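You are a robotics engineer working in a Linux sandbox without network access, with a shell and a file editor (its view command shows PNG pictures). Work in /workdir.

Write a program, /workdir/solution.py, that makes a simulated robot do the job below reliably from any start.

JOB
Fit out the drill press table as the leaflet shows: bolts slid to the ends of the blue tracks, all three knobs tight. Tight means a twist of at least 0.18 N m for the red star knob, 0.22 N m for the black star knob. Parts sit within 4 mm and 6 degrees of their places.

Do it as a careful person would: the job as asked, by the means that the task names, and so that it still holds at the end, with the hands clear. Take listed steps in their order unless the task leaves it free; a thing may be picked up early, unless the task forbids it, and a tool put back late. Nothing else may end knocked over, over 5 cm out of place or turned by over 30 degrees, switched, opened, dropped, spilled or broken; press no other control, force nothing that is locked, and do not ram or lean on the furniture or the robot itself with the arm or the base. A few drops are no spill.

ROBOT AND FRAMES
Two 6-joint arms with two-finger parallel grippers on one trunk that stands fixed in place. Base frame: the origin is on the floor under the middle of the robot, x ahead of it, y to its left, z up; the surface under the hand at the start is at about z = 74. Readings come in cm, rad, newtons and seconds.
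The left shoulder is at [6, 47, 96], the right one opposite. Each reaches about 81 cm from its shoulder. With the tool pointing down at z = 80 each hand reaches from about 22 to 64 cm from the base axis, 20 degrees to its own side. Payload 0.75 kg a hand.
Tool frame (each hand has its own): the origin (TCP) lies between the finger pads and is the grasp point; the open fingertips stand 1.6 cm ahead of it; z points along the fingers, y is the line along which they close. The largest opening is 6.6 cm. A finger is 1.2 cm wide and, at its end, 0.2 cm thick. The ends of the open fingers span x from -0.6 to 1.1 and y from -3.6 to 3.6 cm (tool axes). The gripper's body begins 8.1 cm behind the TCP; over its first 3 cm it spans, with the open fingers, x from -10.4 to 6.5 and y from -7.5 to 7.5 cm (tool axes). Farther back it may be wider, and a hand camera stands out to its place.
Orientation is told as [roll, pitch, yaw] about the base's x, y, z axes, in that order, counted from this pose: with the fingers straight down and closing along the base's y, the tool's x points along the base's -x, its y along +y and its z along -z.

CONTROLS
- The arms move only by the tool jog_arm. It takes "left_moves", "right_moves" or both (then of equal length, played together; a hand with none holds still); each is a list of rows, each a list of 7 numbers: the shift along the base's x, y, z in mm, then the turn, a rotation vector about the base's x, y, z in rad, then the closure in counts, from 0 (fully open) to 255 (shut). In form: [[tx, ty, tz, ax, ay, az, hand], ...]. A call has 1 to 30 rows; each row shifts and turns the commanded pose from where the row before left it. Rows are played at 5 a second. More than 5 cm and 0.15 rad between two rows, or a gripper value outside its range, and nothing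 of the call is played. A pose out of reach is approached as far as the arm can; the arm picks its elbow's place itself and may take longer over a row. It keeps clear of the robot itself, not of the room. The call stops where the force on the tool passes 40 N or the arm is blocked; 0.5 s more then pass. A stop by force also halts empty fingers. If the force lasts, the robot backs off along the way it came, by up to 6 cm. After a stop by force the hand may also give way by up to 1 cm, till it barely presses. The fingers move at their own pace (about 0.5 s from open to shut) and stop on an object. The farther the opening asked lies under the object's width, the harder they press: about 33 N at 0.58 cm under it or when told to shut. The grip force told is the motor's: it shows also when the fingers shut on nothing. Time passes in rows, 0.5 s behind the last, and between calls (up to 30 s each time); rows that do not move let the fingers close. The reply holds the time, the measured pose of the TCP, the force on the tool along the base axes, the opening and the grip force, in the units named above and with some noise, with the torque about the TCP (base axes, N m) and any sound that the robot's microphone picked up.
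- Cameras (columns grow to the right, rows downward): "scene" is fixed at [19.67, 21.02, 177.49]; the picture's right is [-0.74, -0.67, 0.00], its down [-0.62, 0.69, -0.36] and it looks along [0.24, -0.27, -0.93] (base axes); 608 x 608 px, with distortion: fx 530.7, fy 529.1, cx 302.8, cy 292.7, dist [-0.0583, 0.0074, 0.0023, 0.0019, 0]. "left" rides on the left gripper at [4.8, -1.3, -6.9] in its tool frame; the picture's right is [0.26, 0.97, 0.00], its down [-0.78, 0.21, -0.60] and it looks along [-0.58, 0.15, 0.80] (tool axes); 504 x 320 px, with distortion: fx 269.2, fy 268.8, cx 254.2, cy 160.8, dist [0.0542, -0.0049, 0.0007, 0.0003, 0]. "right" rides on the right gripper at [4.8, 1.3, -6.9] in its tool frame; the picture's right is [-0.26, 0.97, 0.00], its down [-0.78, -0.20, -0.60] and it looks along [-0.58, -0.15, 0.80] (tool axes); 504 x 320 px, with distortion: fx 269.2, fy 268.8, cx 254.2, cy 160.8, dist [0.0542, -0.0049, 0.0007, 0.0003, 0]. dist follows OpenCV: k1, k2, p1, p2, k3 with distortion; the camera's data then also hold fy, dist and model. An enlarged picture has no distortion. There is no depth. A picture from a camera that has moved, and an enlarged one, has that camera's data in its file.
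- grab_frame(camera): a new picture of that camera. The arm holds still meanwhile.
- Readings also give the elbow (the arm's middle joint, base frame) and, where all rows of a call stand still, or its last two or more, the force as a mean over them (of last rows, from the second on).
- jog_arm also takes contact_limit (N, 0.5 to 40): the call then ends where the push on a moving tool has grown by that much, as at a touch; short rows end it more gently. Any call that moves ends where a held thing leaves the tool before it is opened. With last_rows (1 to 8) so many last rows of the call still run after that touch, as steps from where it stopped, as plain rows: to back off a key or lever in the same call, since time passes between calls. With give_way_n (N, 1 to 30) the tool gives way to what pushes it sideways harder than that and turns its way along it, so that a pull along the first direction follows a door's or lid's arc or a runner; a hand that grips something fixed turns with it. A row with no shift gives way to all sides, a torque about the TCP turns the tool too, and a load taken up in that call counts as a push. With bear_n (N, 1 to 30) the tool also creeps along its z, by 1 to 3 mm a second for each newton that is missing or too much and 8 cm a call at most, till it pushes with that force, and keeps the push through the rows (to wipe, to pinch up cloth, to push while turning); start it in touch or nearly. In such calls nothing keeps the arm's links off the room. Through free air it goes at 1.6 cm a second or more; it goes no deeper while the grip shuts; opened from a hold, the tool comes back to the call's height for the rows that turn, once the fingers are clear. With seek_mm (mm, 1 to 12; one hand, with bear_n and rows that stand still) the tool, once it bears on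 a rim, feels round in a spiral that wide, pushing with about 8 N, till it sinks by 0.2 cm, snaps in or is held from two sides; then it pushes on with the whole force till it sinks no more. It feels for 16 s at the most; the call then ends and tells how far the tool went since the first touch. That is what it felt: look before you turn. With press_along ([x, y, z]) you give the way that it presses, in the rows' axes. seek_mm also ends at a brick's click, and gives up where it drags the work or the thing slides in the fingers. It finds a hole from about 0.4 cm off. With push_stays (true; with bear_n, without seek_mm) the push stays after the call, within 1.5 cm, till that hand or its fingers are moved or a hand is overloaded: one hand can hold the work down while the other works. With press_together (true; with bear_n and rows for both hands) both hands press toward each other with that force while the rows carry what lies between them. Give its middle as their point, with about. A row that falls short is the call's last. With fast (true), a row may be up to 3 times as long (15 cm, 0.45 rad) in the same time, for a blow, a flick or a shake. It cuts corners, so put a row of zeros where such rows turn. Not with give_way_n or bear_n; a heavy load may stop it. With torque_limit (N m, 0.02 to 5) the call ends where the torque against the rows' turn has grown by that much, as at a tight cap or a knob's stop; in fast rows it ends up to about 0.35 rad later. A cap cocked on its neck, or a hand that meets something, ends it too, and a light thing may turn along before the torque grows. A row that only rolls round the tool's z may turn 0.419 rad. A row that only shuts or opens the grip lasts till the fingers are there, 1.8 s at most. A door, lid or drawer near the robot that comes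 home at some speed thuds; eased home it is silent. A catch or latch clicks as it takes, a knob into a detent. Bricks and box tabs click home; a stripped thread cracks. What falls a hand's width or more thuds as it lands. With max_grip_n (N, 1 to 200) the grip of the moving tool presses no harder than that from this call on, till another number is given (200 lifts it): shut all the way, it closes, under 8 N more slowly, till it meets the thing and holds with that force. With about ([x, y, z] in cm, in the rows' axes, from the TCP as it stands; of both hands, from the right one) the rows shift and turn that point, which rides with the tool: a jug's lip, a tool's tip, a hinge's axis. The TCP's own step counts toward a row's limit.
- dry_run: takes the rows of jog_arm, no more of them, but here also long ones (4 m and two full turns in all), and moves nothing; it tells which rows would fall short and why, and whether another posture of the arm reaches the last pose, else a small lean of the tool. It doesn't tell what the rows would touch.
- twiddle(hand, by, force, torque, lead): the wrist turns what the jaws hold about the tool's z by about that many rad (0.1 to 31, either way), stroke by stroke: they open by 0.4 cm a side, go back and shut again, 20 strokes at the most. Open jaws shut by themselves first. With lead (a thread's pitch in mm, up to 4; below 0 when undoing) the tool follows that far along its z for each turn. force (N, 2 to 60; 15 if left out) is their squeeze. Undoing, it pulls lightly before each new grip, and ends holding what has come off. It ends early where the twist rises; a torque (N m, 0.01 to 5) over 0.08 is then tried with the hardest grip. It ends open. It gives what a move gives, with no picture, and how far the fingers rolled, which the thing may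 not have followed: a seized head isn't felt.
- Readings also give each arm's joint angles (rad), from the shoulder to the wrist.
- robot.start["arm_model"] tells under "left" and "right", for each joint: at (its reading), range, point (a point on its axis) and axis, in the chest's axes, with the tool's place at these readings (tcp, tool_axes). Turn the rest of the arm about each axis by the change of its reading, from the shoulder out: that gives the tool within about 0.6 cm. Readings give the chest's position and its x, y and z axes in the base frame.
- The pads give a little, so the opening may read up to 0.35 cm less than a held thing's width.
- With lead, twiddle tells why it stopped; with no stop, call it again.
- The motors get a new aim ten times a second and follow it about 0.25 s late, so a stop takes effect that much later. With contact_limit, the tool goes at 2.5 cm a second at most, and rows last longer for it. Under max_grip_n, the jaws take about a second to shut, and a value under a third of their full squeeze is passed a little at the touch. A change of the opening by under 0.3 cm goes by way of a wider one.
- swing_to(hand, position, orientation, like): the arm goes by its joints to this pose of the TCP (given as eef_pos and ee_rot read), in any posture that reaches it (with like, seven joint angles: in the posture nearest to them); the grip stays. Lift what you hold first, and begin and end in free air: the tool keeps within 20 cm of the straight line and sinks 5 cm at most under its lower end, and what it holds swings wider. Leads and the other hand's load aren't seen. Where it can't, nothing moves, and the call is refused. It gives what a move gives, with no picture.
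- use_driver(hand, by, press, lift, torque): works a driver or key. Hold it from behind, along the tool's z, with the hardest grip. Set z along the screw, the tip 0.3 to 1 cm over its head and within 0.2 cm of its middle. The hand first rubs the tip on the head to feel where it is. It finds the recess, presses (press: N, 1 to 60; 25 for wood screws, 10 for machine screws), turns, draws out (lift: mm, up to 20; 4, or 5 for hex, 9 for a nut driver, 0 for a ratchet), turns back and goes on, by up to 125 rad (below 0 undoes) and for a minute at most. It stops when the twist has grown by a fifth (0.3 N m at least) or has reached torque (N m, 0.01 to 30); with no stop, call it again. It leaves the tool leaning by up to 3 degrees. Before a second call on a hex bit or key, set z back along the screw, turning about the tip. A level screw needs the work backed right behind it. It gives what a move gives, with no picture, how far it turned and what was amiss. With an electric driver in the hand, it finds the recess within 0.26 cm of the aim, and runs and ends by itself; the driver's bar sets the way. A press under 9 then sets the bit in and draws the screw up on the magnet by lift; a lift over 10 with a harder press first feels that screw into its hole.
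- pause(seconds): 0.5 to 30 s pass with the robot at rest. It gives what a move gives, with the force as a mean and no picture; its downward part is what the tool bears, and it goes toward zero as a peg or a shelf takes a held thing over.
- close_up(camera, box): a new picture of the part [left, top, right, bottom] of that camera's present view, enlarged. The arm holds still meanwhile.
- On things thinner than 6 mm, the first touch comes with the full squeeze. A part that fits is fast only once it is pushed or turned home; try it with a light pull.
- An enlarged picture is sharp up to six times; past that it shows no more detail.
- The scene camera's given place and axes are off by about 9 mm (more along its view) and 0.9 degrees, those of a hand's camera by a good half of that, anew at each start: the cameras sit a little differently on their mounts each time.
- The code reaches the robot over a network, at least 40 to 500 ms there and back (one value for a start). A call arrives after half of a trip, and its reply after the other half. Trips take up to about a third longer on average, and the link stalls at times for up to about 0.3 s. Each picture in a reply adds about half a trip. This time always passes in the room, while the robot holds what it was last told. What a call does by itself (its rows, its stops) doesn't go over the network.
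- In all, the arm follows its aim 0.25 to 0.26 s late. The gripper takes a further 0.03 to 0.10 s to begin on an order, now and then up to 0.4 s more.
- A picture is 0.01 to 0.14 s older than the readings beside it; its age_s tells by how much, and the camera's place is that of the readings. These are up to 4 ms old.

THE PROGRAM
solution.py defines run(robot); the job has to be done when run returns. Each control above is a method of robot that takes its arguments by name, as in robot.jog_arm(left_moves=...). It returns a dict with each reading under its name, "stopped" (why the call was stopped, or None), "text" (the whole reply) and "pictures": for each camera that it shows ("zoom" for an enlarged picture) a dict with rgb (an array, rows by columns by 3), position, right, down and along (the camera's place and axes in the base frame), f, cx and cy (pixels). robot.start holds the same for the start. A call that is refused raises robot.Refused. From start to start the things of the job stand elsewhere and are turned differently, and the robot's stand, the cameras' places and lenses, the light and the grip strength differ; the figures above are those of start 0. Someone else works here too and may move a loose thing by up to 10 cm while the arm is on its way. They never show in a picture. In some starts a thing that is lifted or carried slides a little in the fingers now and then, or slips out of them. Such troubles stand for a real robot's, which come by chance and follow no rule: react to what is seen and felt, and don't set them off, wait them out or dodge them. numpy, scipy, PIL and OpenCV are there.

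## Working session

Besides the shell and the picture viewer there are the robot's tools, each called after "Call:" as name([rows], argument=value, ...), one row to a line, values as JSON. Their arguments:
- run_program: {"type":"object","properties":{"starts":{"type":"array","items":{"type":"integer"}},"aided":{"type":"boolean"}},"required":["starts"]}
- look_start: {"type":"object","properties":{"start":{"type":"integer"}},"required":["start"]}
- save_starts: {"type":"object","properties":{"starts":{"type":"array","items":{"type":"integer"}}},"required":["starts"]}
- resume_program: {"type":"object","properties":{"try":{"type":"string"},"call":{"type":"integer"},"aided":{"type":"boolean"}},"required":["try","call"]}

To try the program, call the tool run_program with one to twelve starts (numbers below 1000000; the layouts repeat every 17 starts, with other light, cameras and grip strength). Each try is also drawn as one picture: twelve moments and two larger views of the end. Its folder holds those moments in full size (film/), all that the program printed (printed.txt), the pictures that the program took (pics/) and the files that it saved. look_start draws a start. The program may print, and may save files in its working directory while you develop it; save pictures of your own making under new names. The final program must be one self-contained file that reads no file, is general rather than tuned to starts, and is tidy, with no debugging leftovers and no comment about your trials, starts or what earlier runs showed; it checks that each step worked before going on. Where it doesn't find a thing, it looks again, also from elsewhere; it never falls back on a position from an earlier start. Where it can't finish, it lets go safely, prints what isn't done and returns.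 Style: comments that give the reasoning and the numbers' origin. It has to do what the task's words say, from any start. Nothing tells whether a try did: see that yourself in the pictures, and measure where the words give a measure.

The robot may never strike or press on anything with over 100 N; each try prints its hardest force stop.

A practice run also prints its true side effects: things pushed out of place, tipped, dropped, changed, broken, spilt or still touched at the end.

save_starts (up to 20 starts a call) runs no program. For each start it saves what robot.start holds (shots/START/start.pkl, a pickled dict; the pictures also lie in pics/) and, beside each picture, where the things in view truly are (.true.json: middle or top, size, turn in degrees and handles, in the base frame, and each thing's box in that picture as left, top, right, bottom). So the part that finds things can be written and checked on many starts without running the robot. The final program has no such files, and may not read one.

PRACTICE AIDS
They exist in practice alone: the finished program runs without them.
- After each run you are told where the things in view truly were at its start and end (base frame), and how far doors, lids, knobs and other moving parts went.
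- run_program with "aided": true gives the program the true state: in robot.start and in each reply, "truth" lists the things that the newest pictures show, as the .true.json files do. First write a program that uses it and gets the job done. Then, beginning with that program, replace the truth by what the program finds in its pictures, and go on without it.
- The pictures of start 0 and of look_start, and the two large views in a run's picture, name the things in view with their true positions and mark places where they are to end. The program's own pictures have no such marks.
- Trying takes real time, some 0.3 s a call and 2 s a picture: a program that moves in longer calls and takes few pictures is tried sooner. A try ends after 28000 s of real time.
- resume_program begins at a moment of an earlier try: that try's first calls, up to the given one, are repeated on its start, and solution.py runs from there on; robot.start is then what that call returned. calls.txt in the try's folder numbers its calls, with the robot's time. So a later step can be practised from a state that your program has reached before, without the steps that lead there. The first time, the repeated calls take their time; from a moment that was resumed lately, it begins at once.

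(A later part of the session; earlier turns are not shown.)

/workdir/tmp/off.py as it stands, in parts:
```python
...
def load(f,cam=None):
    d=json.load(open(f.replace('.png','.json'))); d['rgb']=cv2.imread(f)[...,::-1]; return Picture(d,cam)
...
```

```bash
cd /workdir && cat src/d_edges.py src/e_belief.py
```

```text
# ---------------------------------------------------------------- pictures

def colour_of(rgb):
    logs = np.log(np.maximum(rgb, 0) + 6)  # the 6 tames the grain in the blacks
    return np.stack([logs.mean(-1), logs[..., 0] - logs[..., 1],
                     logs[..., 2] - logs[..., 1]], -1)


class Picture:
    """A picture with its lens. The camera's axes are right, down and along."""

    def __init__(self, data, camera):
        self.camera, self.rgb = camera, np.asarray(data["rgb"], np.float32)
        self.size = np.array(self.rgb.shape[1::-1])
        self.f = np.array([data["f"], data.get("fy", data["f"])])
        self.centre = np.array([data["cx"], data["cy"]])
        self.dist = data.get("dist", [0] * 5)
        self.read = pose(squared([data[k] for k in ("right", "down", "along")]),
                         data["position"])

    def project(self, points):
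        """Pixels of points in the camera's axes; far outside where not in view."""
        z = np.maximum(points[..., 2], 0.5)
        x, y = (np.clip(points[..., i] / z, -1.6, 1.6) for i in (0, 1))
        k1, k2, p1, p2 = self.dist[:4]
        r = x * x + y * y
        gain = 1 + k1 * r + k2 * r * r
        pixels = self.centre + self.f * np.stack(
            [x * gain + 2 * p1 * x * y + p2 * (r + 2 * x * x),
             y * gain + 2 * p2 * x * y + p1 * (r + 2 * y * y)], -1)
        return np.where(points[..., 2:] > 0.5, pixels, -1e4)

    def shows(self, pixels, border=0):
        return ((pixels >= border) & (pixels <= self.size - 1 - border)).all(-1)

    def sample(self, pixels):
        pixels = pixels.astype(np.float32)
        return cv2.remap(self.rgb, pixels[..., 0], pixels[..., 1], cv2.INTER_CUBIC,
                         borderMode=cv2.BORDER_REPLICATE)


def render(scene, rays):
    """Depth and expected colour along rays; scene lists (shape, pose in the camera, up)."""
    depth, colour = np.full(len(rays), FAR), np.tile(PALETTE[0], (len(rays), 1))
    for shape, T, up in scene:
        d, paint, normal = shape.cast(inv(T)[:3, 3], rays @ T[:3, :3])
        hit = d < depth
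        depth[hit], colour[hit] = d[hit], PALETTE[paint[hit]]
        colour[hit, 0] += 0.5 * (np.maximum(normal[hit] @ up, 0) - 1)  # sides are darker
    return depth, colour


class Edges:
    """Points on those edges of a shape that should show, and where they do show."""

    SPACING = 5  # pixels between points; each is averaged over as many
    FLANK = 2.5  # pixels from an edge at which its two colours are read

    def __init__(self, picture, shape, T, scene):
        self.picture = picture
        points, along, lines = self.strew(shape, T)
        seen = apply(T, points)
        pixels = picture.project(seen)
        along = unit(picture.project(apply(T, points + 0.01 * along)) - pixels)
        across = np.c_[-along[:, 1], along[:, 0]]
        rays = np.concatenate([seen / seen[:, 2:] + np.c_[across * s / picture.f, 0 * lines]
                               for s in (-self.FLANK, -0.5, 0.5, self.FLANK)])
        depth, colour = render(scene, rays)
        gap = depth.reshape(4, -1)[1:3] - seen[:, 2]
        far_a, a, b, far_b = colour.reshape(4, -1, 4)
        # Kept: not hidden, with a contrast, and with no other edge close beside it.
        keep = ((gap.min(0) > -0.3) & (gap.min(0) < 0.3) & (abs(b - a)[:, :3].max(1) > 0.17)
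                & (abs(far_a - a)[:, :3].max(1) < 0.2) & (abs(far_b - b)[:, :3].max(1) < 0.2))
        self.points, self.lines, self.pixels = points[keep], lines[keep], pixels[keep]
        self.across, self.depth = across[keep], seen[keep, 2]
        self.contrast = (b - a)[keep, :3]
        self.stray = np.hypot(a[keep, 3], b[keep, 3])

    def strew(self, shape, T):
        picture, found = self.picture, [np.zeros((0, 7))]
        lines = [line for s in shape.solids if s.sharp for line in s.edges(inv(T)[:3, 3])]
        for number, line in enumerate(lines):
            if len(line) == 2:  # in pieces, since one end may lie far out of view
                line = np.linspace(*line, 25)
            pixels = picture.project(apply(T, line))
            inside = picture.shows(pixels, -150)
            run = np.r_[0, np.cumsum(norm(np.diff(pixels, axis=0)) * inside[1:] * inside[:-1])]
            count = int(run[-1] / self.SPACING + 0.5)
            if count:
                at = (np.arange(count) + 0.5) * run[-1] / count
                i = np.searchsorted(run, at) - 1
                piece = line[i + 1] - line[i]
                found.append(np.c_[line[i] + piece * ((at - run[i]) / np.diff(run)[i])[:, None],
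                                   unit(piece), np.full(count, number)])
        found = np.concatenate(found)
        found = found[picture.shows(picture.project(apply(T, found[:, :3])), 5)]
        return found[:, :3], found[:, 3:6], found[:, 6].astype(int)

    def slopes(self, T):
        """Pixels across each edge for a small step of the shape, in its own axes."""
        seen = apply(T, self.points)
        g = self.across * self.picture.f / seen[:, 2:]
        g = np.c_[g, -(g * seen[:, :2]).sum(1) / seen[:, 2]] @ T[:3, :3]
        return np.c_[g, np.cross(self.points, g)]

    def moved(self, T):
        """Pixels by which each point has moved across its edge with the shape at T."""
        return ((self.picture.project(apply(T, self.points)) - self.pixels) * self.across).sum(1)

    def scan(self, reach):
        """Score the steps in colour within reach pixels of each point, by half pixels."""
        flank = int(2 * self.FLANK)
        s = np.arange(-2 * reach - flank, 2 * reach + flank + 1) / 2
        line = self.pixels[:, None] + self.across[:, None] * s[:, None]
        along = self.across[:, None, ::-1] * (1, -1)
        rgb = sum(self.picture.sample(line + k * along) for k in range(-2, 3)) / 5
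        steep = ndimage.convolve1d(norm(np.gradient(rgb, axis=1)), [0.25, 0.5, 0.25], axis=1)
        before, here, after = (steep[:, flank + k:len(s) - flank + k] for k in (-1, 0, 1))
        a, b = rgb[:, :-2 * flank], rgb[:, 2 * flank:]
        found, wanted = colour_of(b) - colour_of(a), self.contrast[:, None]
        hue = 0.05 + 0.25 * abs(wanted[..., 1:]).max(-1)
        spread = np.stack([self.stray[:, None] + 0.25 * abs(wanted[..., 0]), hue, hue], -1)
        weight = (1, 2.5, 2.5)  # hue counts for more: shadows leave it alone
        agrees = (found * weight * unit(wanted * weight)).sum(-1)
        crisp = here / (norm(b - a) + 10)  # a shadow's border is soft, an edge is not
        self.score = (np.exp(-0.5 * (((found - wanted) / spread) ** 2).sum(-1))
                      * np.clip(agrees / 0.3, 0, 1) * np.clip(crisp / 0.1, 0, 1) ** 2
                      * (here >= before) * (here > after) * (here > 1.5))
        self.offsets = s[flank:-flank] + 0.25 * (before - after) / np.minimum(
            before - 2 * here + after, -1e-6)
        self.reach = reach

    def vote(self, slopes, covariance):
        """The offsets of the likely pose that most points agree on, by shrinking draws."""
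        draws, best = np.random.default_rng(0), np.zeros(6)
        root = np.linalg.cholesky(covariance + 1e-12 * np.eye(6))
        rows = np.arange(len(slopes))
        for size in (1.0, 0.5, 0.25, 0.12):
            slack = max(3.0, 0.6 * size * self.reach)
            score = ndimage.gaussian_filter1d(ndimage.maximum_filter1d(
                self.score ** 0.5, int(slack), axis=1), slack / 3, axis=1)
            tried = np.r_[[best], best + size * draws.normal(size=(600, 6))]
            at = np.rint(2 * (tried @ root.T @ slopes.T + self.reach)).astype(int)
            votes = (score[rows, np.clip(at, 0, 4 * self.reach)]
                     * (abs(at - 2 * self.reach) <= 2 * self.reach)).mean(1)
            best = tried[(votes - 0.003 * (tried ** 2).sum(1)).argmax()]
        return slopes @ root @ best

    def pick(self, expected, width):
        """The best step near the expected offsets, and whether there is one."""
        grid = np.arange(-2 * self.reach, 2 * self.reach + 1) / 2
        score = self.score * np.exp(-0.5 * ((grid - expected[:, None]) / width) ** 2)
        return self.offsets[np.arange(len(score)), score.argmax(1)], score.max(1) > 0.08


# ---------------------------------------------------------------- belief

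class Belief:
    """A Kalman filter over the corrections to all poses and calibrations."""

    def __init__(self):
        self.x, self.P = np.zeros(0), np.zeros((0, 0))

    def add(self, spread):
        slots = len(self.x) + np.arange(len(spread))
        self.x, self.P = np.pad(self.x, (0, len(slots))), np.pad(self.P, (0, len(slots)))
        self.reset(slots, spread)
        return slots

    def reset(self, slots, spread):
        self.x[slots] = self.P[slots] = self.P[:, slots] = 0
        self.P[slots, slots] = np.square(spread)

    def fade(self, slots, kept, noise):
        self.x[slots] *= kept
        self.P[slots] *= kept
        self.P[:, slots] *= kept
        self.P[np.ix_(slots, slots)] += noise

    def derivative(self, function, x, slots):
        """How a pose steps, in its own axes, with each correction."""
        back, result = inv(function(x)), np.zeros((6, len(x)))
        for i in set(slots):
            T = back @ function(x + 1e-4 * (np.arange(len(x)) == i))
            result[:, i] = np.r_[T[:3, 3], T[2, 1], T[0, 2], T[1, 0]] / 1e-4
        return result

    def updated(self, x, H, misses, weights):
        """The belief after measurements that were linearised at x."""
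        A = H.T @ (H * weights[:, None])
        P = np.linalg.solve(np.eye(len(x)) + self.P @ A, self.P)
        return self.x + P @ (H.T @ (weights * misses) + A @ (x - self.x)), (P + P.T) / 2


class Frame:
    """Something with an uncertain pose, in the room or riding on a parent."""

    def __init__(self, belief, base=np.eye(4), spread=np.zeros(6), parent=None):
        self.belief, self.own = belief, belief.add(np.zeros(6))
        self.put(base, spread, parent)

    def put(self, base, spread, parent=None):
        self.base, self.parent = base, parent
        self.belief.reset(self.own, spread)

    def loosen(self, spread):
        self.belief.fade(self.own, 1.0, np.diag(np.square(spread)))

    def slots(self):
        return np.r_[self.own, self.parent.slots()] if self.parent else self.own

    def local(self, x=None):
        return self.base @ step((self.belief.x if x is None else x)[self.own])

    def pose(self, x=None):
        return self.parent.pose(x) @ self.local(x) if self.parent else self.local(x)


class Thing(Frame):
    """A part of the job. Until it has been found, its place is not known."""

    def __init__(self, belief, name, shape):
        super().__init__(belief)
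        self.name, self.shape, self.known = name, shape, False

    def put(self, base, spread, parent=None):
        super().put(base, spread, parent)
        self.known = True


def align(picture, thing, others, least=0.5):
    """Fit a thing to a picture. The belief takes the fit if enough edges agree.

    Returns the share of the expected edge points that were found, or None if
    too little of the thing is in view to tell.
    """
    belief, camera = thing.belief, picture.camera
    slots = np.r_[thing.slots(), camera.slots()]

    def in_camera(x):
        return inv(camera.pose(x)) @ thing.pose(x)

    x, P, share = belief.x, belief.P, 0.0
    for attempt in range(4):
        back = inv(camera.pose(x))
        scene = [(t.shape, back @ t.pose(x), t.pose(x)[2, :3])
                 for t in {thing, *others} if t.known]
        T = in_camera(x)
        edges = Edges(picture, thing.shape, T, scene)
        if len(edges.points) < 10:
            return None
        D, slopes = belief.derivative(in_camera, x, slots), edges.slopes(T)
        covariance = D @ P @ D.T
        doubt = np.sqrt(((slopes @ covariance) * slopes).sum(1).max())
        edges.scan(int(np.clip(3 * doubt, 6 if attempt == 1 else 3, 60)))
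        expected = edges.vote(slopes, covariance) if doubt > 1.5 else np.zeros(len(slopes))
        width = (2.0 + 0.05 * edges.reach, 3.0, 1.5, 1.5)[attempt]
        offsets, found = edges.pick(expected, width)
        # An edge is located to 0.25 px and modelled to 0.12 mm. Its points share
        # these errors, so a whole edge counts as no more than four points.
        sigma = np.hypot(0.25, 0.012 * picture.f[0] / edges.depth)
        count = np.bincount(edges.lines, found)[edges.lines]
        weights = found * np.minimum(1, 4 / (count + 1e-6)) / sigma ** 2
        misses, off = offsets, offsets - expected
        for scale in (width, width / 2, 0, 0):
            robust = 1 / (1 + (off / np.maximum(scale, 2 * sigma)) ** 2)
            x, P = belief.updated(x, slopes @ D, misses, weights * robust)
            misses = off = offsets - edges.moved(in_camera(x))
        share = (found & (abs(misses) < 0.5 + 2.5 * sigma)).mean()
        if attempt and abs(offsets - misses).max() < 1:
            break
    if share >= least:
        belief.x, belief.P = x, P
    return share
```

```bash
cd /workdir && cat src/f_arm.py src/dev.py tmp/off.py tmp/mont.py
```

```text
# ---------------------------------------------------------------- arms

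JOINTS = [0, 1, 3, 4, 5, 6]  # the readings' third joint is a fixed one
TICK = 2 * np.pi / 4096  # the step in which the joint readings change
OPENING = 6.6
# How far a joint's command must lead before the joint follows, and how far
# gravity offsets that band, as measured in small steps back and forth.
FRICTION = np.array([3, 21, 10, 14, 5, 3]) * 1e-3
SAG = np.array([0, 0, -22, 0, 10, 0]) * 1e-3
STRETCH = 0.9  # the wrist stays this far inside its full reach


class Chain:
    """The arm's nominal kinematics, from the model that the robot gives."""

    def __init__(self, model, chest):
        self.at, self.range = (np.array(model[k])[JOINTS] for k in ("at", "range"))
        self.points = apply(chest, np.array(model["point"])[JOINTS])
        self.axes = unit(np.array(model["axis"])[JOINTS] @ chest[:3, :3].T)
        self.tool = chest @ pose(squared(model["tool_axes"]), model["tcp"])
        self.shoulder, elbow, wrist = self.points[[1, 2, 4]]
        self.upper, self.fore = norm(elbow - self.shoulder), norm(wrist - elbow)
        self.hand = norm(self.tool[:3, 3] - wrist)
        self.zero = self.at[:3] - self.reach_out(wrist)
        self.fore_sign = np.sign(self.axes[3] @ (wrist - elbow))

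    def forward(self, q):
        """The tool's pose, and its Jacobian in the base's axes."""
        T, axes, points = np.eye(4), np.zeros((6, 3)), np.zeros((6, 3))
        for i, (axis, point) in enumerate(zip(self.axes, self.points)):
            axes[i], points[i] = T[:3, :3] @ axis, apply(T, point)
            R = turn(axis * (q[i] - self.at[i]))
            T = T @ pose(R, point - R @ point)
        T = T @ self.tool
        return T, np.c_[np.cross(axes, T[:3, 3] - points), axes].T

    def reach_out(self, wrist):
        """Waist, shoulder and elbow for a wrist point, by the law of cosines."""
        d = wrist - self.shoulder
        out, far = norm(d[:2]), norm(d)
        upper = np.arctan2(d[2], out) + np.arccos(np.clip(
            (self.upper ** 2 + far ** 2 - self.fore ** 2) / (2 * self.upper * far), -1, 1))
        fore = np.arctan2(d[2] - self.upper * np.sin(upper), out - self.upper * np.cos(upper))
        return np.array([np.arctan2(d[1], d[0]) * self.axes[0, 2], -upper, upper - fore])

    def spare(self, place, along):
        """How much farther the wrist could go, for tools at place that point along."""
        return self.upper + self.fore - norm(place - self.hand * along - self.shoulder)

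    def inverse(self, T):
        along = T[:3, 2]
        q = np.r_[self.zero + self.reach_out(T[:3, 3] - self.hand * along), 0, 0, 0]
        fore, pitch = self.forward(q)[1][3:, 3:5].T
        fore = fore * self.fore_sign
        q[3] = self.fore_sign * np.arctan2(along @ pitch, along @ np.cross(pitch, fore))
        q[4] = np.arccos(along @ fore)
        now, J = self.forward(q)
        q[5] = turn_of(T[:3, :3] @ now[:3, :3].T) @ J[3:, 5]
        for _ in range(2):  # Newton steps take out the rounding in the model
            now, J = self.forward(q)
            miss = np.r_[T[:3, 3] - now[:3, 3], turn_of(T[:3, :3] @ now[:3, :3].T)]
            q += np.clip(np.linalg.lstsq(J, miss, rcond=None)[0], -0.05, 0.05)
        return q


class Arm(Frame):
    """One arm. As a frame it is the tool's true pose: the readings, corrected."""

    # What the offsets leave unexplained; it changes over some 10 cm of travel.
    UNEXPLAINED = np.array([0.05, 0.05, 0.04, 0.0015, 0.0015, 0.0015])

    def __init__(self, robot, belief, side):
        super().__init__(belief, spread=self.UNEXPLAINED)
        self.robot, self.side, start = robot, side, robot.start
        self.chain = Chain(start["arm_model"][side],
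                           pose(squared(start["chest axes"]), start["chest position"]))
        # The task's "some millimetres and 2 to 6 degrees" lie mostly in the wrist.
        self.offsets = belief.add([0.015, 0.012, 0.015, 0.05, 0.05, 0.05])
        self.footing = belief.add([0.2, 0.2, 0.2, 0.004, 0.004, 0.0])
        self.q = np.array(start[side + "_joint angles"])[JOINTS]
        self.held, self.closure = None, 0
        self.fingers = [Thing(belief, "finger", FINGERS[s]) for s in (-1, 1)]
        self.note(start)
        self.command = self.q + SAG
        self.lead = SAG + np.array([-FRICTION, FRICTION])  # when going back, forth
        self.way = np.zeros(6)
        self.view = Picture(start["pictures"][side], None)
        self.mount = inv(self.chain.forward(self.q)[0]) @ self.view.read
        self.camera = Frame(belief, self.mount, [0.4] * 3 + [0.007] * 3, self)

    # ---- where it is

    def slots(self):
        return np.r_[self.own, self.offsets, self.footing]

    def stand(self, x):
        return shift(*self.chain.shoulder) @ step(x[self.footing]) @ shift(*-self.chain.shoulder)

    def pose(self, x=None):
        x = self.belief.x if x is None else x
        return self.stand(x) @ self.chain.forward(self.q + x[self.offsets])[0] @ self.local(x)

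    def joints_for(self, T):
        """The readings at which the tool truly is at T."""
        x = self.belief.x
        return self.chain.inverse(inv(self.stand(x)) @ T @ inv(self.local())) - x[self.offsets]

    def reaches(self, T, stretch=STRETCH):
        if self.chain.spare(T[:3, 3], T[:3, 2]) < stretch:
            return False
        q = self.joints_for(T)
        return bool(((q > self.chain.range[:, 0] + 0.1) & (q < self.chain.range[:, 1] - 0.1)).all()
                    and abs(q[3]) < 1.4 and q[4] > 0.3)  # clear of the wrist's singularity

    def moved_to(self, read):
        q = self.chain.inverse(read)
        change, self.q = abs(q - self.q), q
        kept = np.exp(-(change @ [6, 6, 3, 2, 2, 2]))
        T, J = self.chain.forward(q)
        J = np.r_[T[:3, :3].T @ J[:3], T[:3, :3].T @ J[3:]]
        rounding = J * np.where(change > TICK / 2, TICK / 3, TICK / 8)
        self.belief.fade(self.own, kept, (1 - kept ** 2) * np.diag(self.UNEXPLAINED ** 2)
                         + rounding @ rounding.T)

    def note(self, reply):
        self.reply, self.gap = reply, reply[self.side + "_finger_gap"]
        self.moved_to(pose(Rotation.from_euler("xyz", reply[self.side + "_ee_rot"]).as_matrix()
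                           @ DOWN, reply[self.side + "_eef_pos"]))
        for finger, side in zip(self.fingers, (-1, 1)):
            finger.put(shift(y=side * self.gap / 2), [0, 0.015, 0, 0, 0, 0], self)

    def picture(self, point=None, width=None):
        """A new picture; with a point, an enlargement of width cm around it."""
        if point is None:
            data = self.robot.grab_frame(camera=self.side)["pictures"][self.side]
        else:
            data = enlarge(self.robot, self.side, self.view,
                           apply(inv(self.camera.pose()), point), width)
        picture = Picture(data, self.camera)
        self.moved_to(picture.read @ inv(self.mount))
        return picture

    # ---- how it moves

    def play(self, commands, **options):
        """Send joint commands, one to a row. False if the robot cut them short."""
        poses = [self.chain.forward(q)[0] for q in [self.command, *commands]]
        rows = [[*(10 * (b[:3, 3] - a[:3, 3])).tolist(),
                 *turn_of(b[:3, :3] @ a[:3, :3].T).tolist(), self.closure]
                for a, b in zip(poses, poses[1:])]
        for i in range(0, len(rows), 30):
            self.note(self.robot.jog_arm(**{self.side + "_moves": rows[i:i + 30]}, **options))
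            if self.reply["stopped"]:
                self.resume()
                return False
        self.command = commands[-1]
        return True

    def resume(self):
        """After a stop, or a move that the robot made itself, its command is where it stands."""
        self.command, self.way = self.q + SAG, np.zeros(6)

    def between(self, a, b, stride):
        """Joint commands from a to b, within jog_arm's limits of 5 cm and 0.15 rad."""
        poses = [self.chain.forward(q)[0] for q in np.linspace(a, b, 9)]
        size = np.array([step_of(inv(s) @ t) for s, t in zip(poses, poses[1:])])
        count = 8 * max(norm(size[:, :3]).max() / stride, norm(size[:, 3:]).max() / 0.135)
        return list(np.linspace(a, b, int(count) + 2)[1:])

    def follow(self, goals, stride=3.0, push=0.0, **options):
        """Go through these readings, each joint's command leading it by its friction."""
        commands, here, way = [self.command], self.q, self.way
        for goal in goals:
            going = np.sign(goal - here) * (abs(goal - here) > 0.6 * TICK)
            lead = np.where(going > 0, self.lead[1], np.where(going < 0, self.lead[0],
                                                              self.lead.mean(0)))
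            if (going != way).any():  # take up the slack before anything is to move
                commands += self.between(commands[-1], here + lead, 4.0)
            commands += self.between(commands[-1], goal + lead + push, stride)
            here, way = goal, going
        self.way = way
        return self.play(commands[1:], **options)

    def learn(self):
        """Take the joints' present lag as their friction, unless it is too much for that."""
        lag = np.clip(self.command - self.q, SAG - 1.6 * FRICTION - 0.012,
                      SAG + 1.6 * FRICTION + 0.012)
        for joint in np.flatnonzero(self.way):
            self.lead[int(self.way[joint] > 0), joint] = lag[joint]

    def grip(self, gap, force=200):
        """Open or shut to this gap; the fingers stop on what is between them."""
        self.closure = float(np.clip(255 * (1 - gap / OPENING), 0, 255))
        self.play([self.command] * 3, max_grip_n=force)


def enlarge(robot, name, view, point, width):
    """A close-up, width cm wide, of a point in the camera's axes; sharp up to six times."""
    half = view.size / 2 * np.clip(width * view.f[0] / point[2] / view.size[0], 1 / 6, 1)
    middle = np.clip(view.project(point), half, view.size - half)
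    box = np.rint(np.r_[middle - half, middle + half]).astype(int).tolist()
    return robot.close_up(camera=name, box=box)["pictures"]["zoom"]


# ================================================================ development only
import ctypes, os, pickle, sys, threading, time, traceback
np.set_printoptions(precision=2, suppress=True, linewidth=200)
LIMIT = 1500
class Dev:
    n = 0; log = []; truth = {}; pics = 0; t0 = 0; t = 0; k = 0
    def __init__(s, robot):
        s.r = robot; s.start = robot.start; s.Refused = robot.Refused; s.keep('start', {}, robot.start)
    def keep(s, name, kw, r):
        d = {k: v for k, v in r.items() if k not in ('pictures', 'text')}
        if r.get('stopped') or name not in ('jog_arm', 'grab_frame', 'close_up', 'start'):
            print('   #%d %s stopped=%s | %s' % (Dev.n, name, r.get('stopped'), ' | '.join(l for l in r['text'].split('\n') if not l.startswith(('left_', 'right_', 'chest', 't:')) and 'joints allow' not in l)))
        else:
            for l in r['text'].split('\n'):
                if 'sound' in l or 'heard' in l: print('   #%d %s' % (Dev.n, l))
        Dev.t = r.get('t', Dev.t); Dev.log.append((name, kw, d))
        if r.get('truth'): Dev.truth = r['truth']
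    def __getattr__(s, name):
        def call(**kw):
            if time.time() - Dev.t0 > LIMIT: raise KeyboardInterrupt('watchdog')
            Dev.n += 1; Dev.pics += name in ('grab_frame', 'close_up')
            r = getattr(s.r, name)(**kw); s.keep(name, kw, r); return r
        return call
def say(*a): print('[%d t%.0f r%.0f]' % (Dev.n, Dev.t, time.time() - Dev.t0), *a, flush=True)
def true_of(name):
    return [(t['centre'], t['yaw'], t['tilt']) for t in Dev.truth if name in t['name']]
def overlay(picture, thing, others, label):
    back = inv(picture.camera.pose())
    scene = [(t.shape, back @ t.pose(), t.pose()[2, :3]) for t in {thing, *others} if t.known]
    e = Edges(picture, thing.shape, back @ thing.pose(), scene)
    if not hasattr(picture, 'vis'):
        picture.vis = np.ascontiguousarray(np.clip(picture.rgb[..., ::-1], 0, 255).astype(np.uint8)); Dev.k += 1; picture.tag = '%04d_%d' % (Dev.n, Dev.k % 10); picture.line = 0
    if len(e.points):
        e.scan(3); off, ok = e.pick(np.zeros(len(e.points)), 1.5)
        for q, o in zip(e.pixels, ok): cv2.circle(picture.vis, tuple(np.rint(q * 16).astype(int).tolist()), 14, (0, 255, 0) if o else (255, 0, 255), -1, cv2.LINE_AA, 4)
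    picture.line += 1
    cv2.putText(picture.vis, label, (3, picture.vis.shape[0] + 8 - 13 * picture.line), 0, 0.42, (0, 255, 255), 1)
    cv2.imwrite('o%s.jpg' % picture.tag, picture.vis, [1, 88])
_align = align
def align(picture, thing, others, *a, **k):
    r = _align(picture, thing, others, *a, **k)
    if r is not None: overlay(picture, thing, others, '%s %.2f' % (thing.name, r))
    return r
def guarded(main):
    def run(robot):
        Dev.t0 = time.time(); me = threading.get_ident(); done = threading.Event()
        def dog():
            last = -1
            while not done.wait(120):
                if Dev.n == last or time.time() - Dev.t0 > LIMIT + 60:
                    print('WATCHDOG', flush=True)
                    ctypes.pythonapi.PyThreadState_SetAsyncExc(ctypes.c_ulong(me), ctypes.py_object(KeyboardInterrupt))
                    if not done.wait(60): os._exit(3)
                last = Dev.n
        threading.Thread(target=dog, daemon=True).start()
        try: main(Dev(robot))
        except BaseException: print(traceback.format_exc()[-1500:])
        finally:
            done.set(); say('end; pictures', Dev.pics, 'cpu %.0f' % time.process_time()); pickle.dump(Dev.log, open('log.pkl', 'wb'))
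    return run
from lib import *
import json,glob,pickle
from mont import mont
from scipy.optimize import least_squares
np.set_printoptions(precision=2, suppress=True, linewidth=200)
def load(f,cam=None):
    d=json.load(open(f.replace('.png','.json'))); d['rgb']=cv2.imread(f)[...,::-1]; return Picture(d,cam)
def show(ims,out='/workdir/tmp/a.png',cols=3,scale=1): mont([np.ascontiguousarray(np.clip(i[...,::-1],0,255).astype(np.uint8)) for i in ims],cols,out,scale)
def wire(pic,shape,T,im=None,col=(0,255,0)):
    im=np.clip(pic.rgb,0,255).astype(np.uint8).copy() if im is None else im
    e=Edges(pic,shape,T,[(shape,T,UP)])
    for q in e.pixels: cv2.circle(im,tuple(np.rint(q*16).astype(int).tolist()),12,col,-1,cv2.LINE_AA,4)
    return im
import cv2, sys, numpy as np
def mont(files, cols, out, scale=1.0, labels=True):
    ims=[cv2.imread(f) if isinstance(f,str) else f for f in files]
    h=max(i.shape[0] for i in ims); w=max(i.shape[1] for i in ims)
    rows=(len(ims)+cols-1)//cols
    M=np.zeros((rows*h,cols*w,3),np.uint8)
    for k,i in enumerate(ims):
        i=i.copy()
        if labels and isinstance(files[k],str): cv2.putText(i,'/'.join(files[k].split('/')[-3:]).replace('/pics','').replace('.png',''),(3,14),0,0.5,(0,255,255),1)
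        M[k//cols*h:k//cols*h+i.shape[0],k%cols*w:k%cols*w+i.shape[1]]=i
    if scale!=1: M=cv2.resize(M,None,fx=scale,fy=scale,interpolation=cv2.INTER_AREA)
    cv2.imwrite(out,M)
if __name__=='__main__':
    mont(sys.argv[4:],int(sys.argv[1]),sys.argv[3],float(sys.argv[2]))
```

```bash
cd /workdir && ls runs/002_start0/pics | head -40; ls runs/004_start7/pics | grep png | tr '\n' ' '; python3 tmp/mont.py 3 1 tmp/a.png runs/004_start7/pics/04[2389]*.png runs/004_start7/pics/055*.png runs/004_start7/pics/061*.png; python3 tmp/mont.py 3 1 tmp/b.png start0/pics/000_scene.png shots/7/pics/*scene.png shots/2/pics/*scene.png
```

```text
000_left.json
000_left.png
000_right.json
000_right.png
000_scene.json
000_scene.png
001_zoom.json
001_zoom.png
002_zoom.json
002_zoom.png
003_zoom.json
003_zoom.png
004_zoom.json
004_zoom.png
005_zoom.json
005_zoom.png
006_zoom.json
006_zoom.png
007_zoom.json
007_zoom.png
008_zoom.json
008_zoom.png
009_zoom.json
009_zoom.png
010_zoom.json
010_zoom.png
000_left.png 000_right.png 000_scene.png 007_right.png 009_right.png 012_right.png 014_right.png 017_right.png 019_right.png 022_right.png 033_right.png 034_zoom.png 035_zoom.png 041_right.png 042_zoom.png 043_zoom.png 047_right.png 048_zoom.png 049_zoom.png 054_right.png 055_zoom.png 060_right.png 061_zoom.png 066_right.png 069_right.png 071_right.png 073_right.png 076_right.png 078_right.png 080_right.png 
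```

View /workdir/tmp/a.png

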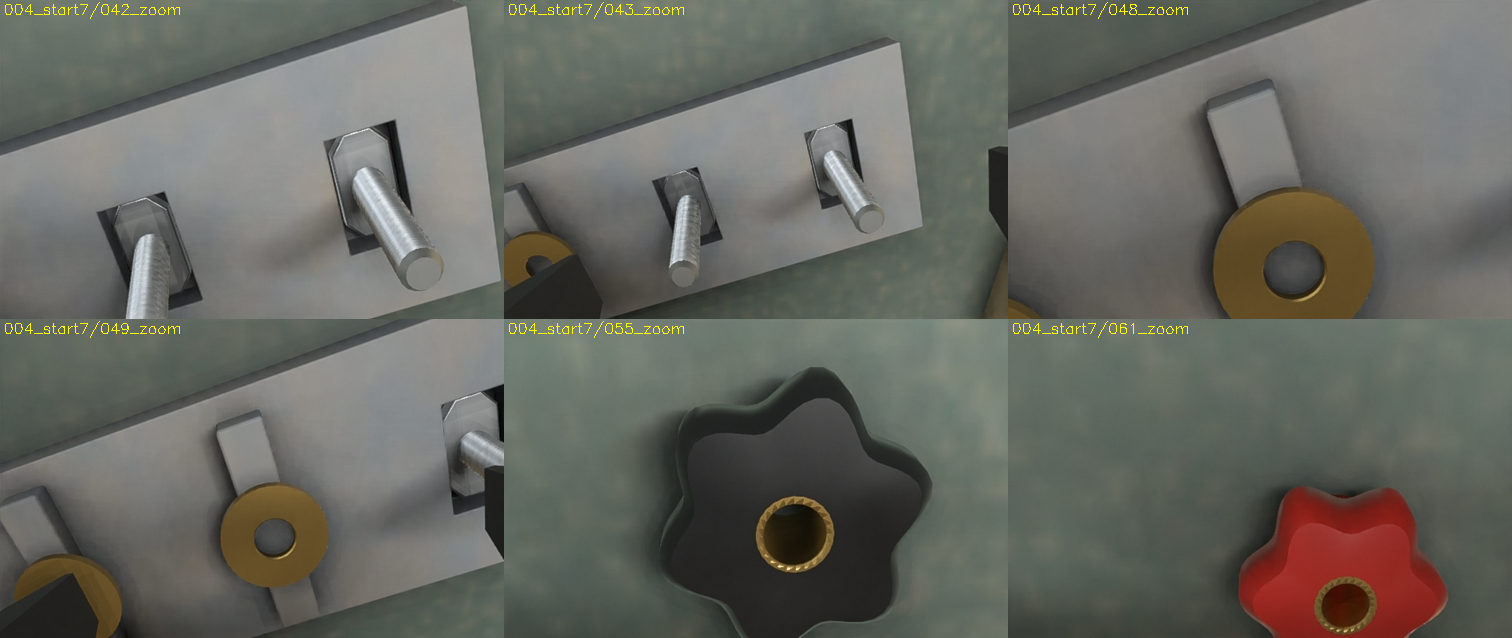

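View /workdir/tmp/b.png

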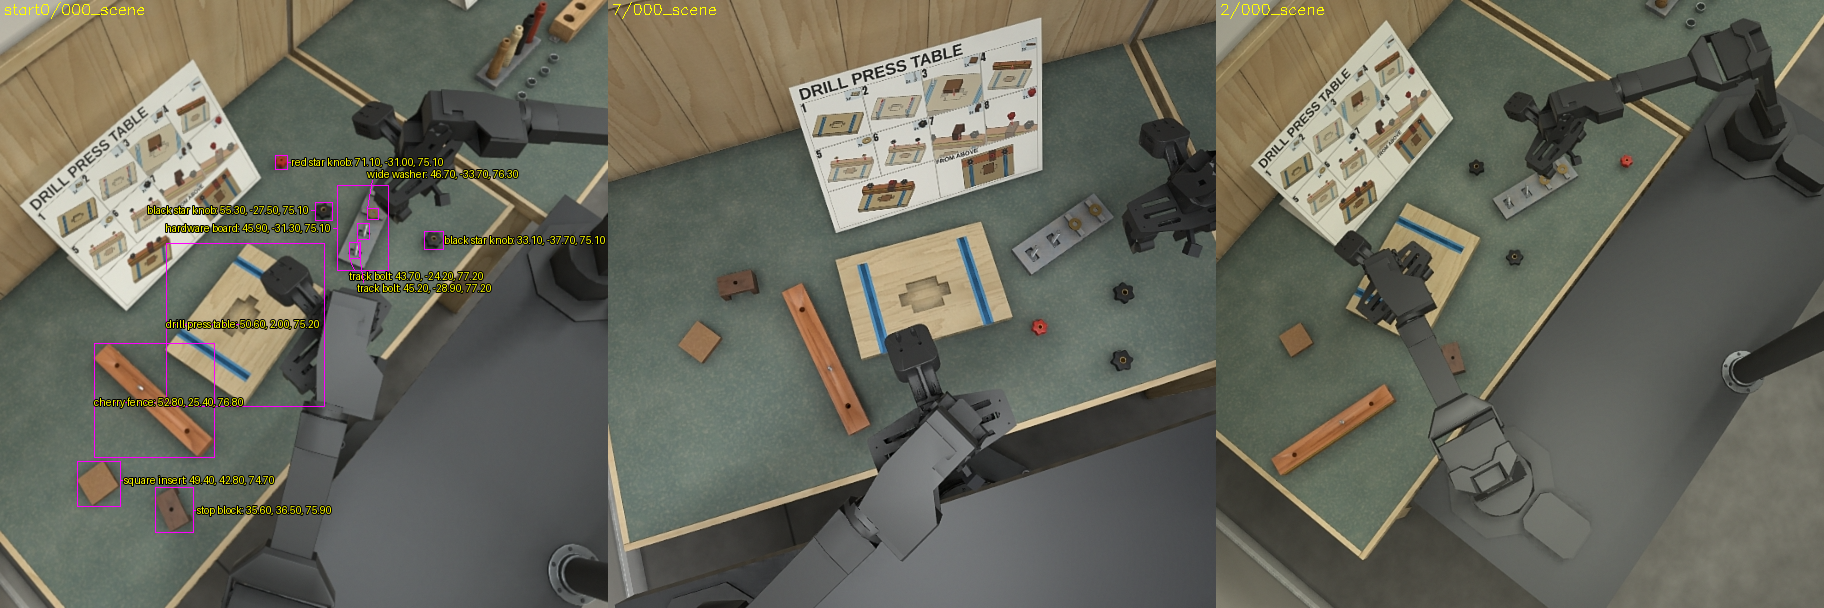

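```bash
cd /workdir && python3 - <<'E'
import pickle,json
s=pickle.load(open('shots/7/start.pkl','rb'))
print(s.keys())
t=json.load(open([f for f in __import__('glob').glob('shots/7/**/*scene*.true.json',recursive=True)][0]))
print(t if not isinstance(t,list) else t[:2])
for o in (t if isinstance(t,list) else t['things']): print(o['name'],o.get('centre'),o.get('size'),o.get('yaw'))
print(s['arm_model']['left']['range'])
print(s['left_joint angles'],s['right_joint angles'])
E
ls shots/7 shots/7/pics; sed -n 1,12p runs/004_start7/calls.txt | cut -c1-200
```

```text
dict_keys(['stopped', 'text', 't', 'left_eef_pos', 'left_ee_rot', 'left_force', 'left_torque', 'left_finger_gap', 'left_gripper_force', 'left_joint angles', 'left_elbow', 'right_eef_pos', 'right_ee_rot', 'right_force', 'right_torque', 'right_finger_gap', 'right_gripper_force', 'right_joint angles', 'right_elbow', 'chest position', 'chest axes', 'pictures', 'arm_model'])
{'time_s': 0.0, 'things': [{'name': 'drill press table', 'centre': [53.5, 0.0, 75.2], 'size': [28.0, 19.0, 2.4], 'yaw': -91.0, 'tilt': 0, 'foot_top_z': [74.0, 76.4], 'box': [227, 222, 405, 360]}, {'name': 'square insert', 'centre': [56.0, 41.4, 74.7], 'size': [5.6, 5.6, 1.4], 'yaw': 128.0, 'tilt': 0, 'foot_top_z': [74.0, 75.4], 'box': [70, 321, 114, 363]}, {'name': 'cherry fence', 'centre': [46.3, 20.2, 76.8], 'size': [28.0, 4.0, 5.6], 'yaw': -170.0, 'tilt': 0, 'foot_top_z': [74.0, 79.6], 'box': [174, 282, 263, 435]}, {'name': 'stop block', 'centre': [63.9, 32.2, 75.9], 'size': [3.6, 6.4, 3.8], 'yaw': 177.0, 'tilt': 0, 'foot_top_z': [74.0, 77.8], 'box': [109, 269, 152, 301]}, {'name': 'track bolt', 'centre': [54.0, -21.5, 77.2], 'size': [1.3, 2.4, 5.4], 'yaw': -72.0, 'tilt': 0, 'foot_top_z': [74.5, 79.9], 'box': [418, 245, 431, 262]}, {'name': 'wide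 washer', 'centre': [57.1, -31.0, 76.3], 'size': [2.4, 2.4, 0.2], 'yaw': -72.0, 'tilt': 0, 'foot_top_z': [76.2, 76.4], 'box': [460, 218, 474, 231]}, {'name': 'track bolt', 'centre': [55.5, -26.2, 77.2], 'size': [1.3, 2.4, 5.4], 'yaw': -72.0, 'tilt': 0, 'foot_top_z': [74.5, 79.9], 'box': [439, 230, 453, 248]}, {'name': 'wide washer', 'centre': [58.6, -35.7, 76.3], 'size': [2.4, 2.4, 0.2], 'yaw': -72.0, 'tilt': 0, 'foot_top_z': [76.2, 76.4], 'box': [481, 203, 494, 216]}, {'name': 'red star knob', 'centre': [40.5, -17.9, 75.1], 'size': [3.0, 2.8, 2.2], 'yaw': -91.0, 'tilt': 0, 'foot_top_z': [74.0, 76.2], 'box': [423, 319, 440, 336]}, {'name': 'black star knob', 'centre': [42.1, -35.0, 75.1], 'size': [4.0, 3.7, 2.2], 'yaw': -133.0, 'tilt': 0, 'foot_top_z': [74.0, 76.2], 'box': [505, 282, 527, 304]}, {'name': 'black star knob', 'centre': [30.6, -30.0, 75.1], 'size': [4.0, 3.7, 2.2], 'yaw': 142.0, 'tilt': 0, 'foot_top_z': [74.0, 76.2], 'box': [502, 350, 526, 371]}, {'name': 'hardware board', 'centre': [56.3, -28.6, 75.1], 'size': [20.0, 6.0, 2.2], 'yaw': -72.0, 'tilt': 0, 'foot_top_z': [74.0, 76.2], 'box': [403, 193, 506, 277]}]}
drill press table [53.5, 0.0, 75.2] [28.0, 19.0, 2.4] -91.0
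square insert [56.0, 41.4, 74.7] [5.6, 5.6, 1.4] 128.0
cherry fence [46.3, 20.2, 76.8] [28.0, 4.0, 5.6] -170.0
stop block [63.9, 32.2, 75.9] [3.6, 6.4, 3.8] 177.0
track bolt [54.0, -21.5, 77.2] [1.3, 2.4, 5.4] -72.0
wide washer [57.1, -31.0, 76.3] [2.4, 2.4, 0.2] -72.0
track bolt [55.5, -26.2, 77.2] [1.3, 2.4, 5.4] -72.0
wide washer [58.6, -35.7, 76.3] [2.4, 2.4, 0.2] -72.0
red star knob [40.5, -17.9, 75.1] [3.0, 2.8, 2.2] -91.0
black star knob [42.1, -35.0, 75.1] [4.0, 3.7, 2.2] -133.0
black star knob [30.6, -30.0, 75.1] [4.0, 3.7, 2.2] 142.0
hardware board [56.3, -28.6, 75.1] [20.0, 6.0, 2.2] -72.0
[[-3.05433, 3.05433], [-1.81514, 1.22173], [0.0, 0.0], [0.03491, 3.10669], [-3.05433, 3.05433], [-1.8326, 2.19911], [-3.05433, 3.05433]]
[1.063, 0.37, 0.0, 0.983, 0.0, 1.803, 1.061] [0.417, 0.208, 0.0, 1.389, 0.0, 1.555, 0.414]
shots/7:
pics
start.pkl

shots/7/pics:
000_left.json
000_left.png
000_left.true.json
000_right.json
000_right.png
000_right.true.json
000_scene.json
000_scene.png
000_scene.true.json
1 2.7 s jog_arm
2 8.2 s jog_arm
3 11.6 s jog_arm
4 15.1 s jog_arm
5 15.2 s grab_frame
6 18.7 s jog_arm
7 18.8 s grab_frame
8 22.3 s jog_arm
9 22.4 s grab_frame
10 25.9 s jog_arm
11 26.0 s grab_frame
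12 29.5 s jog_arm
```

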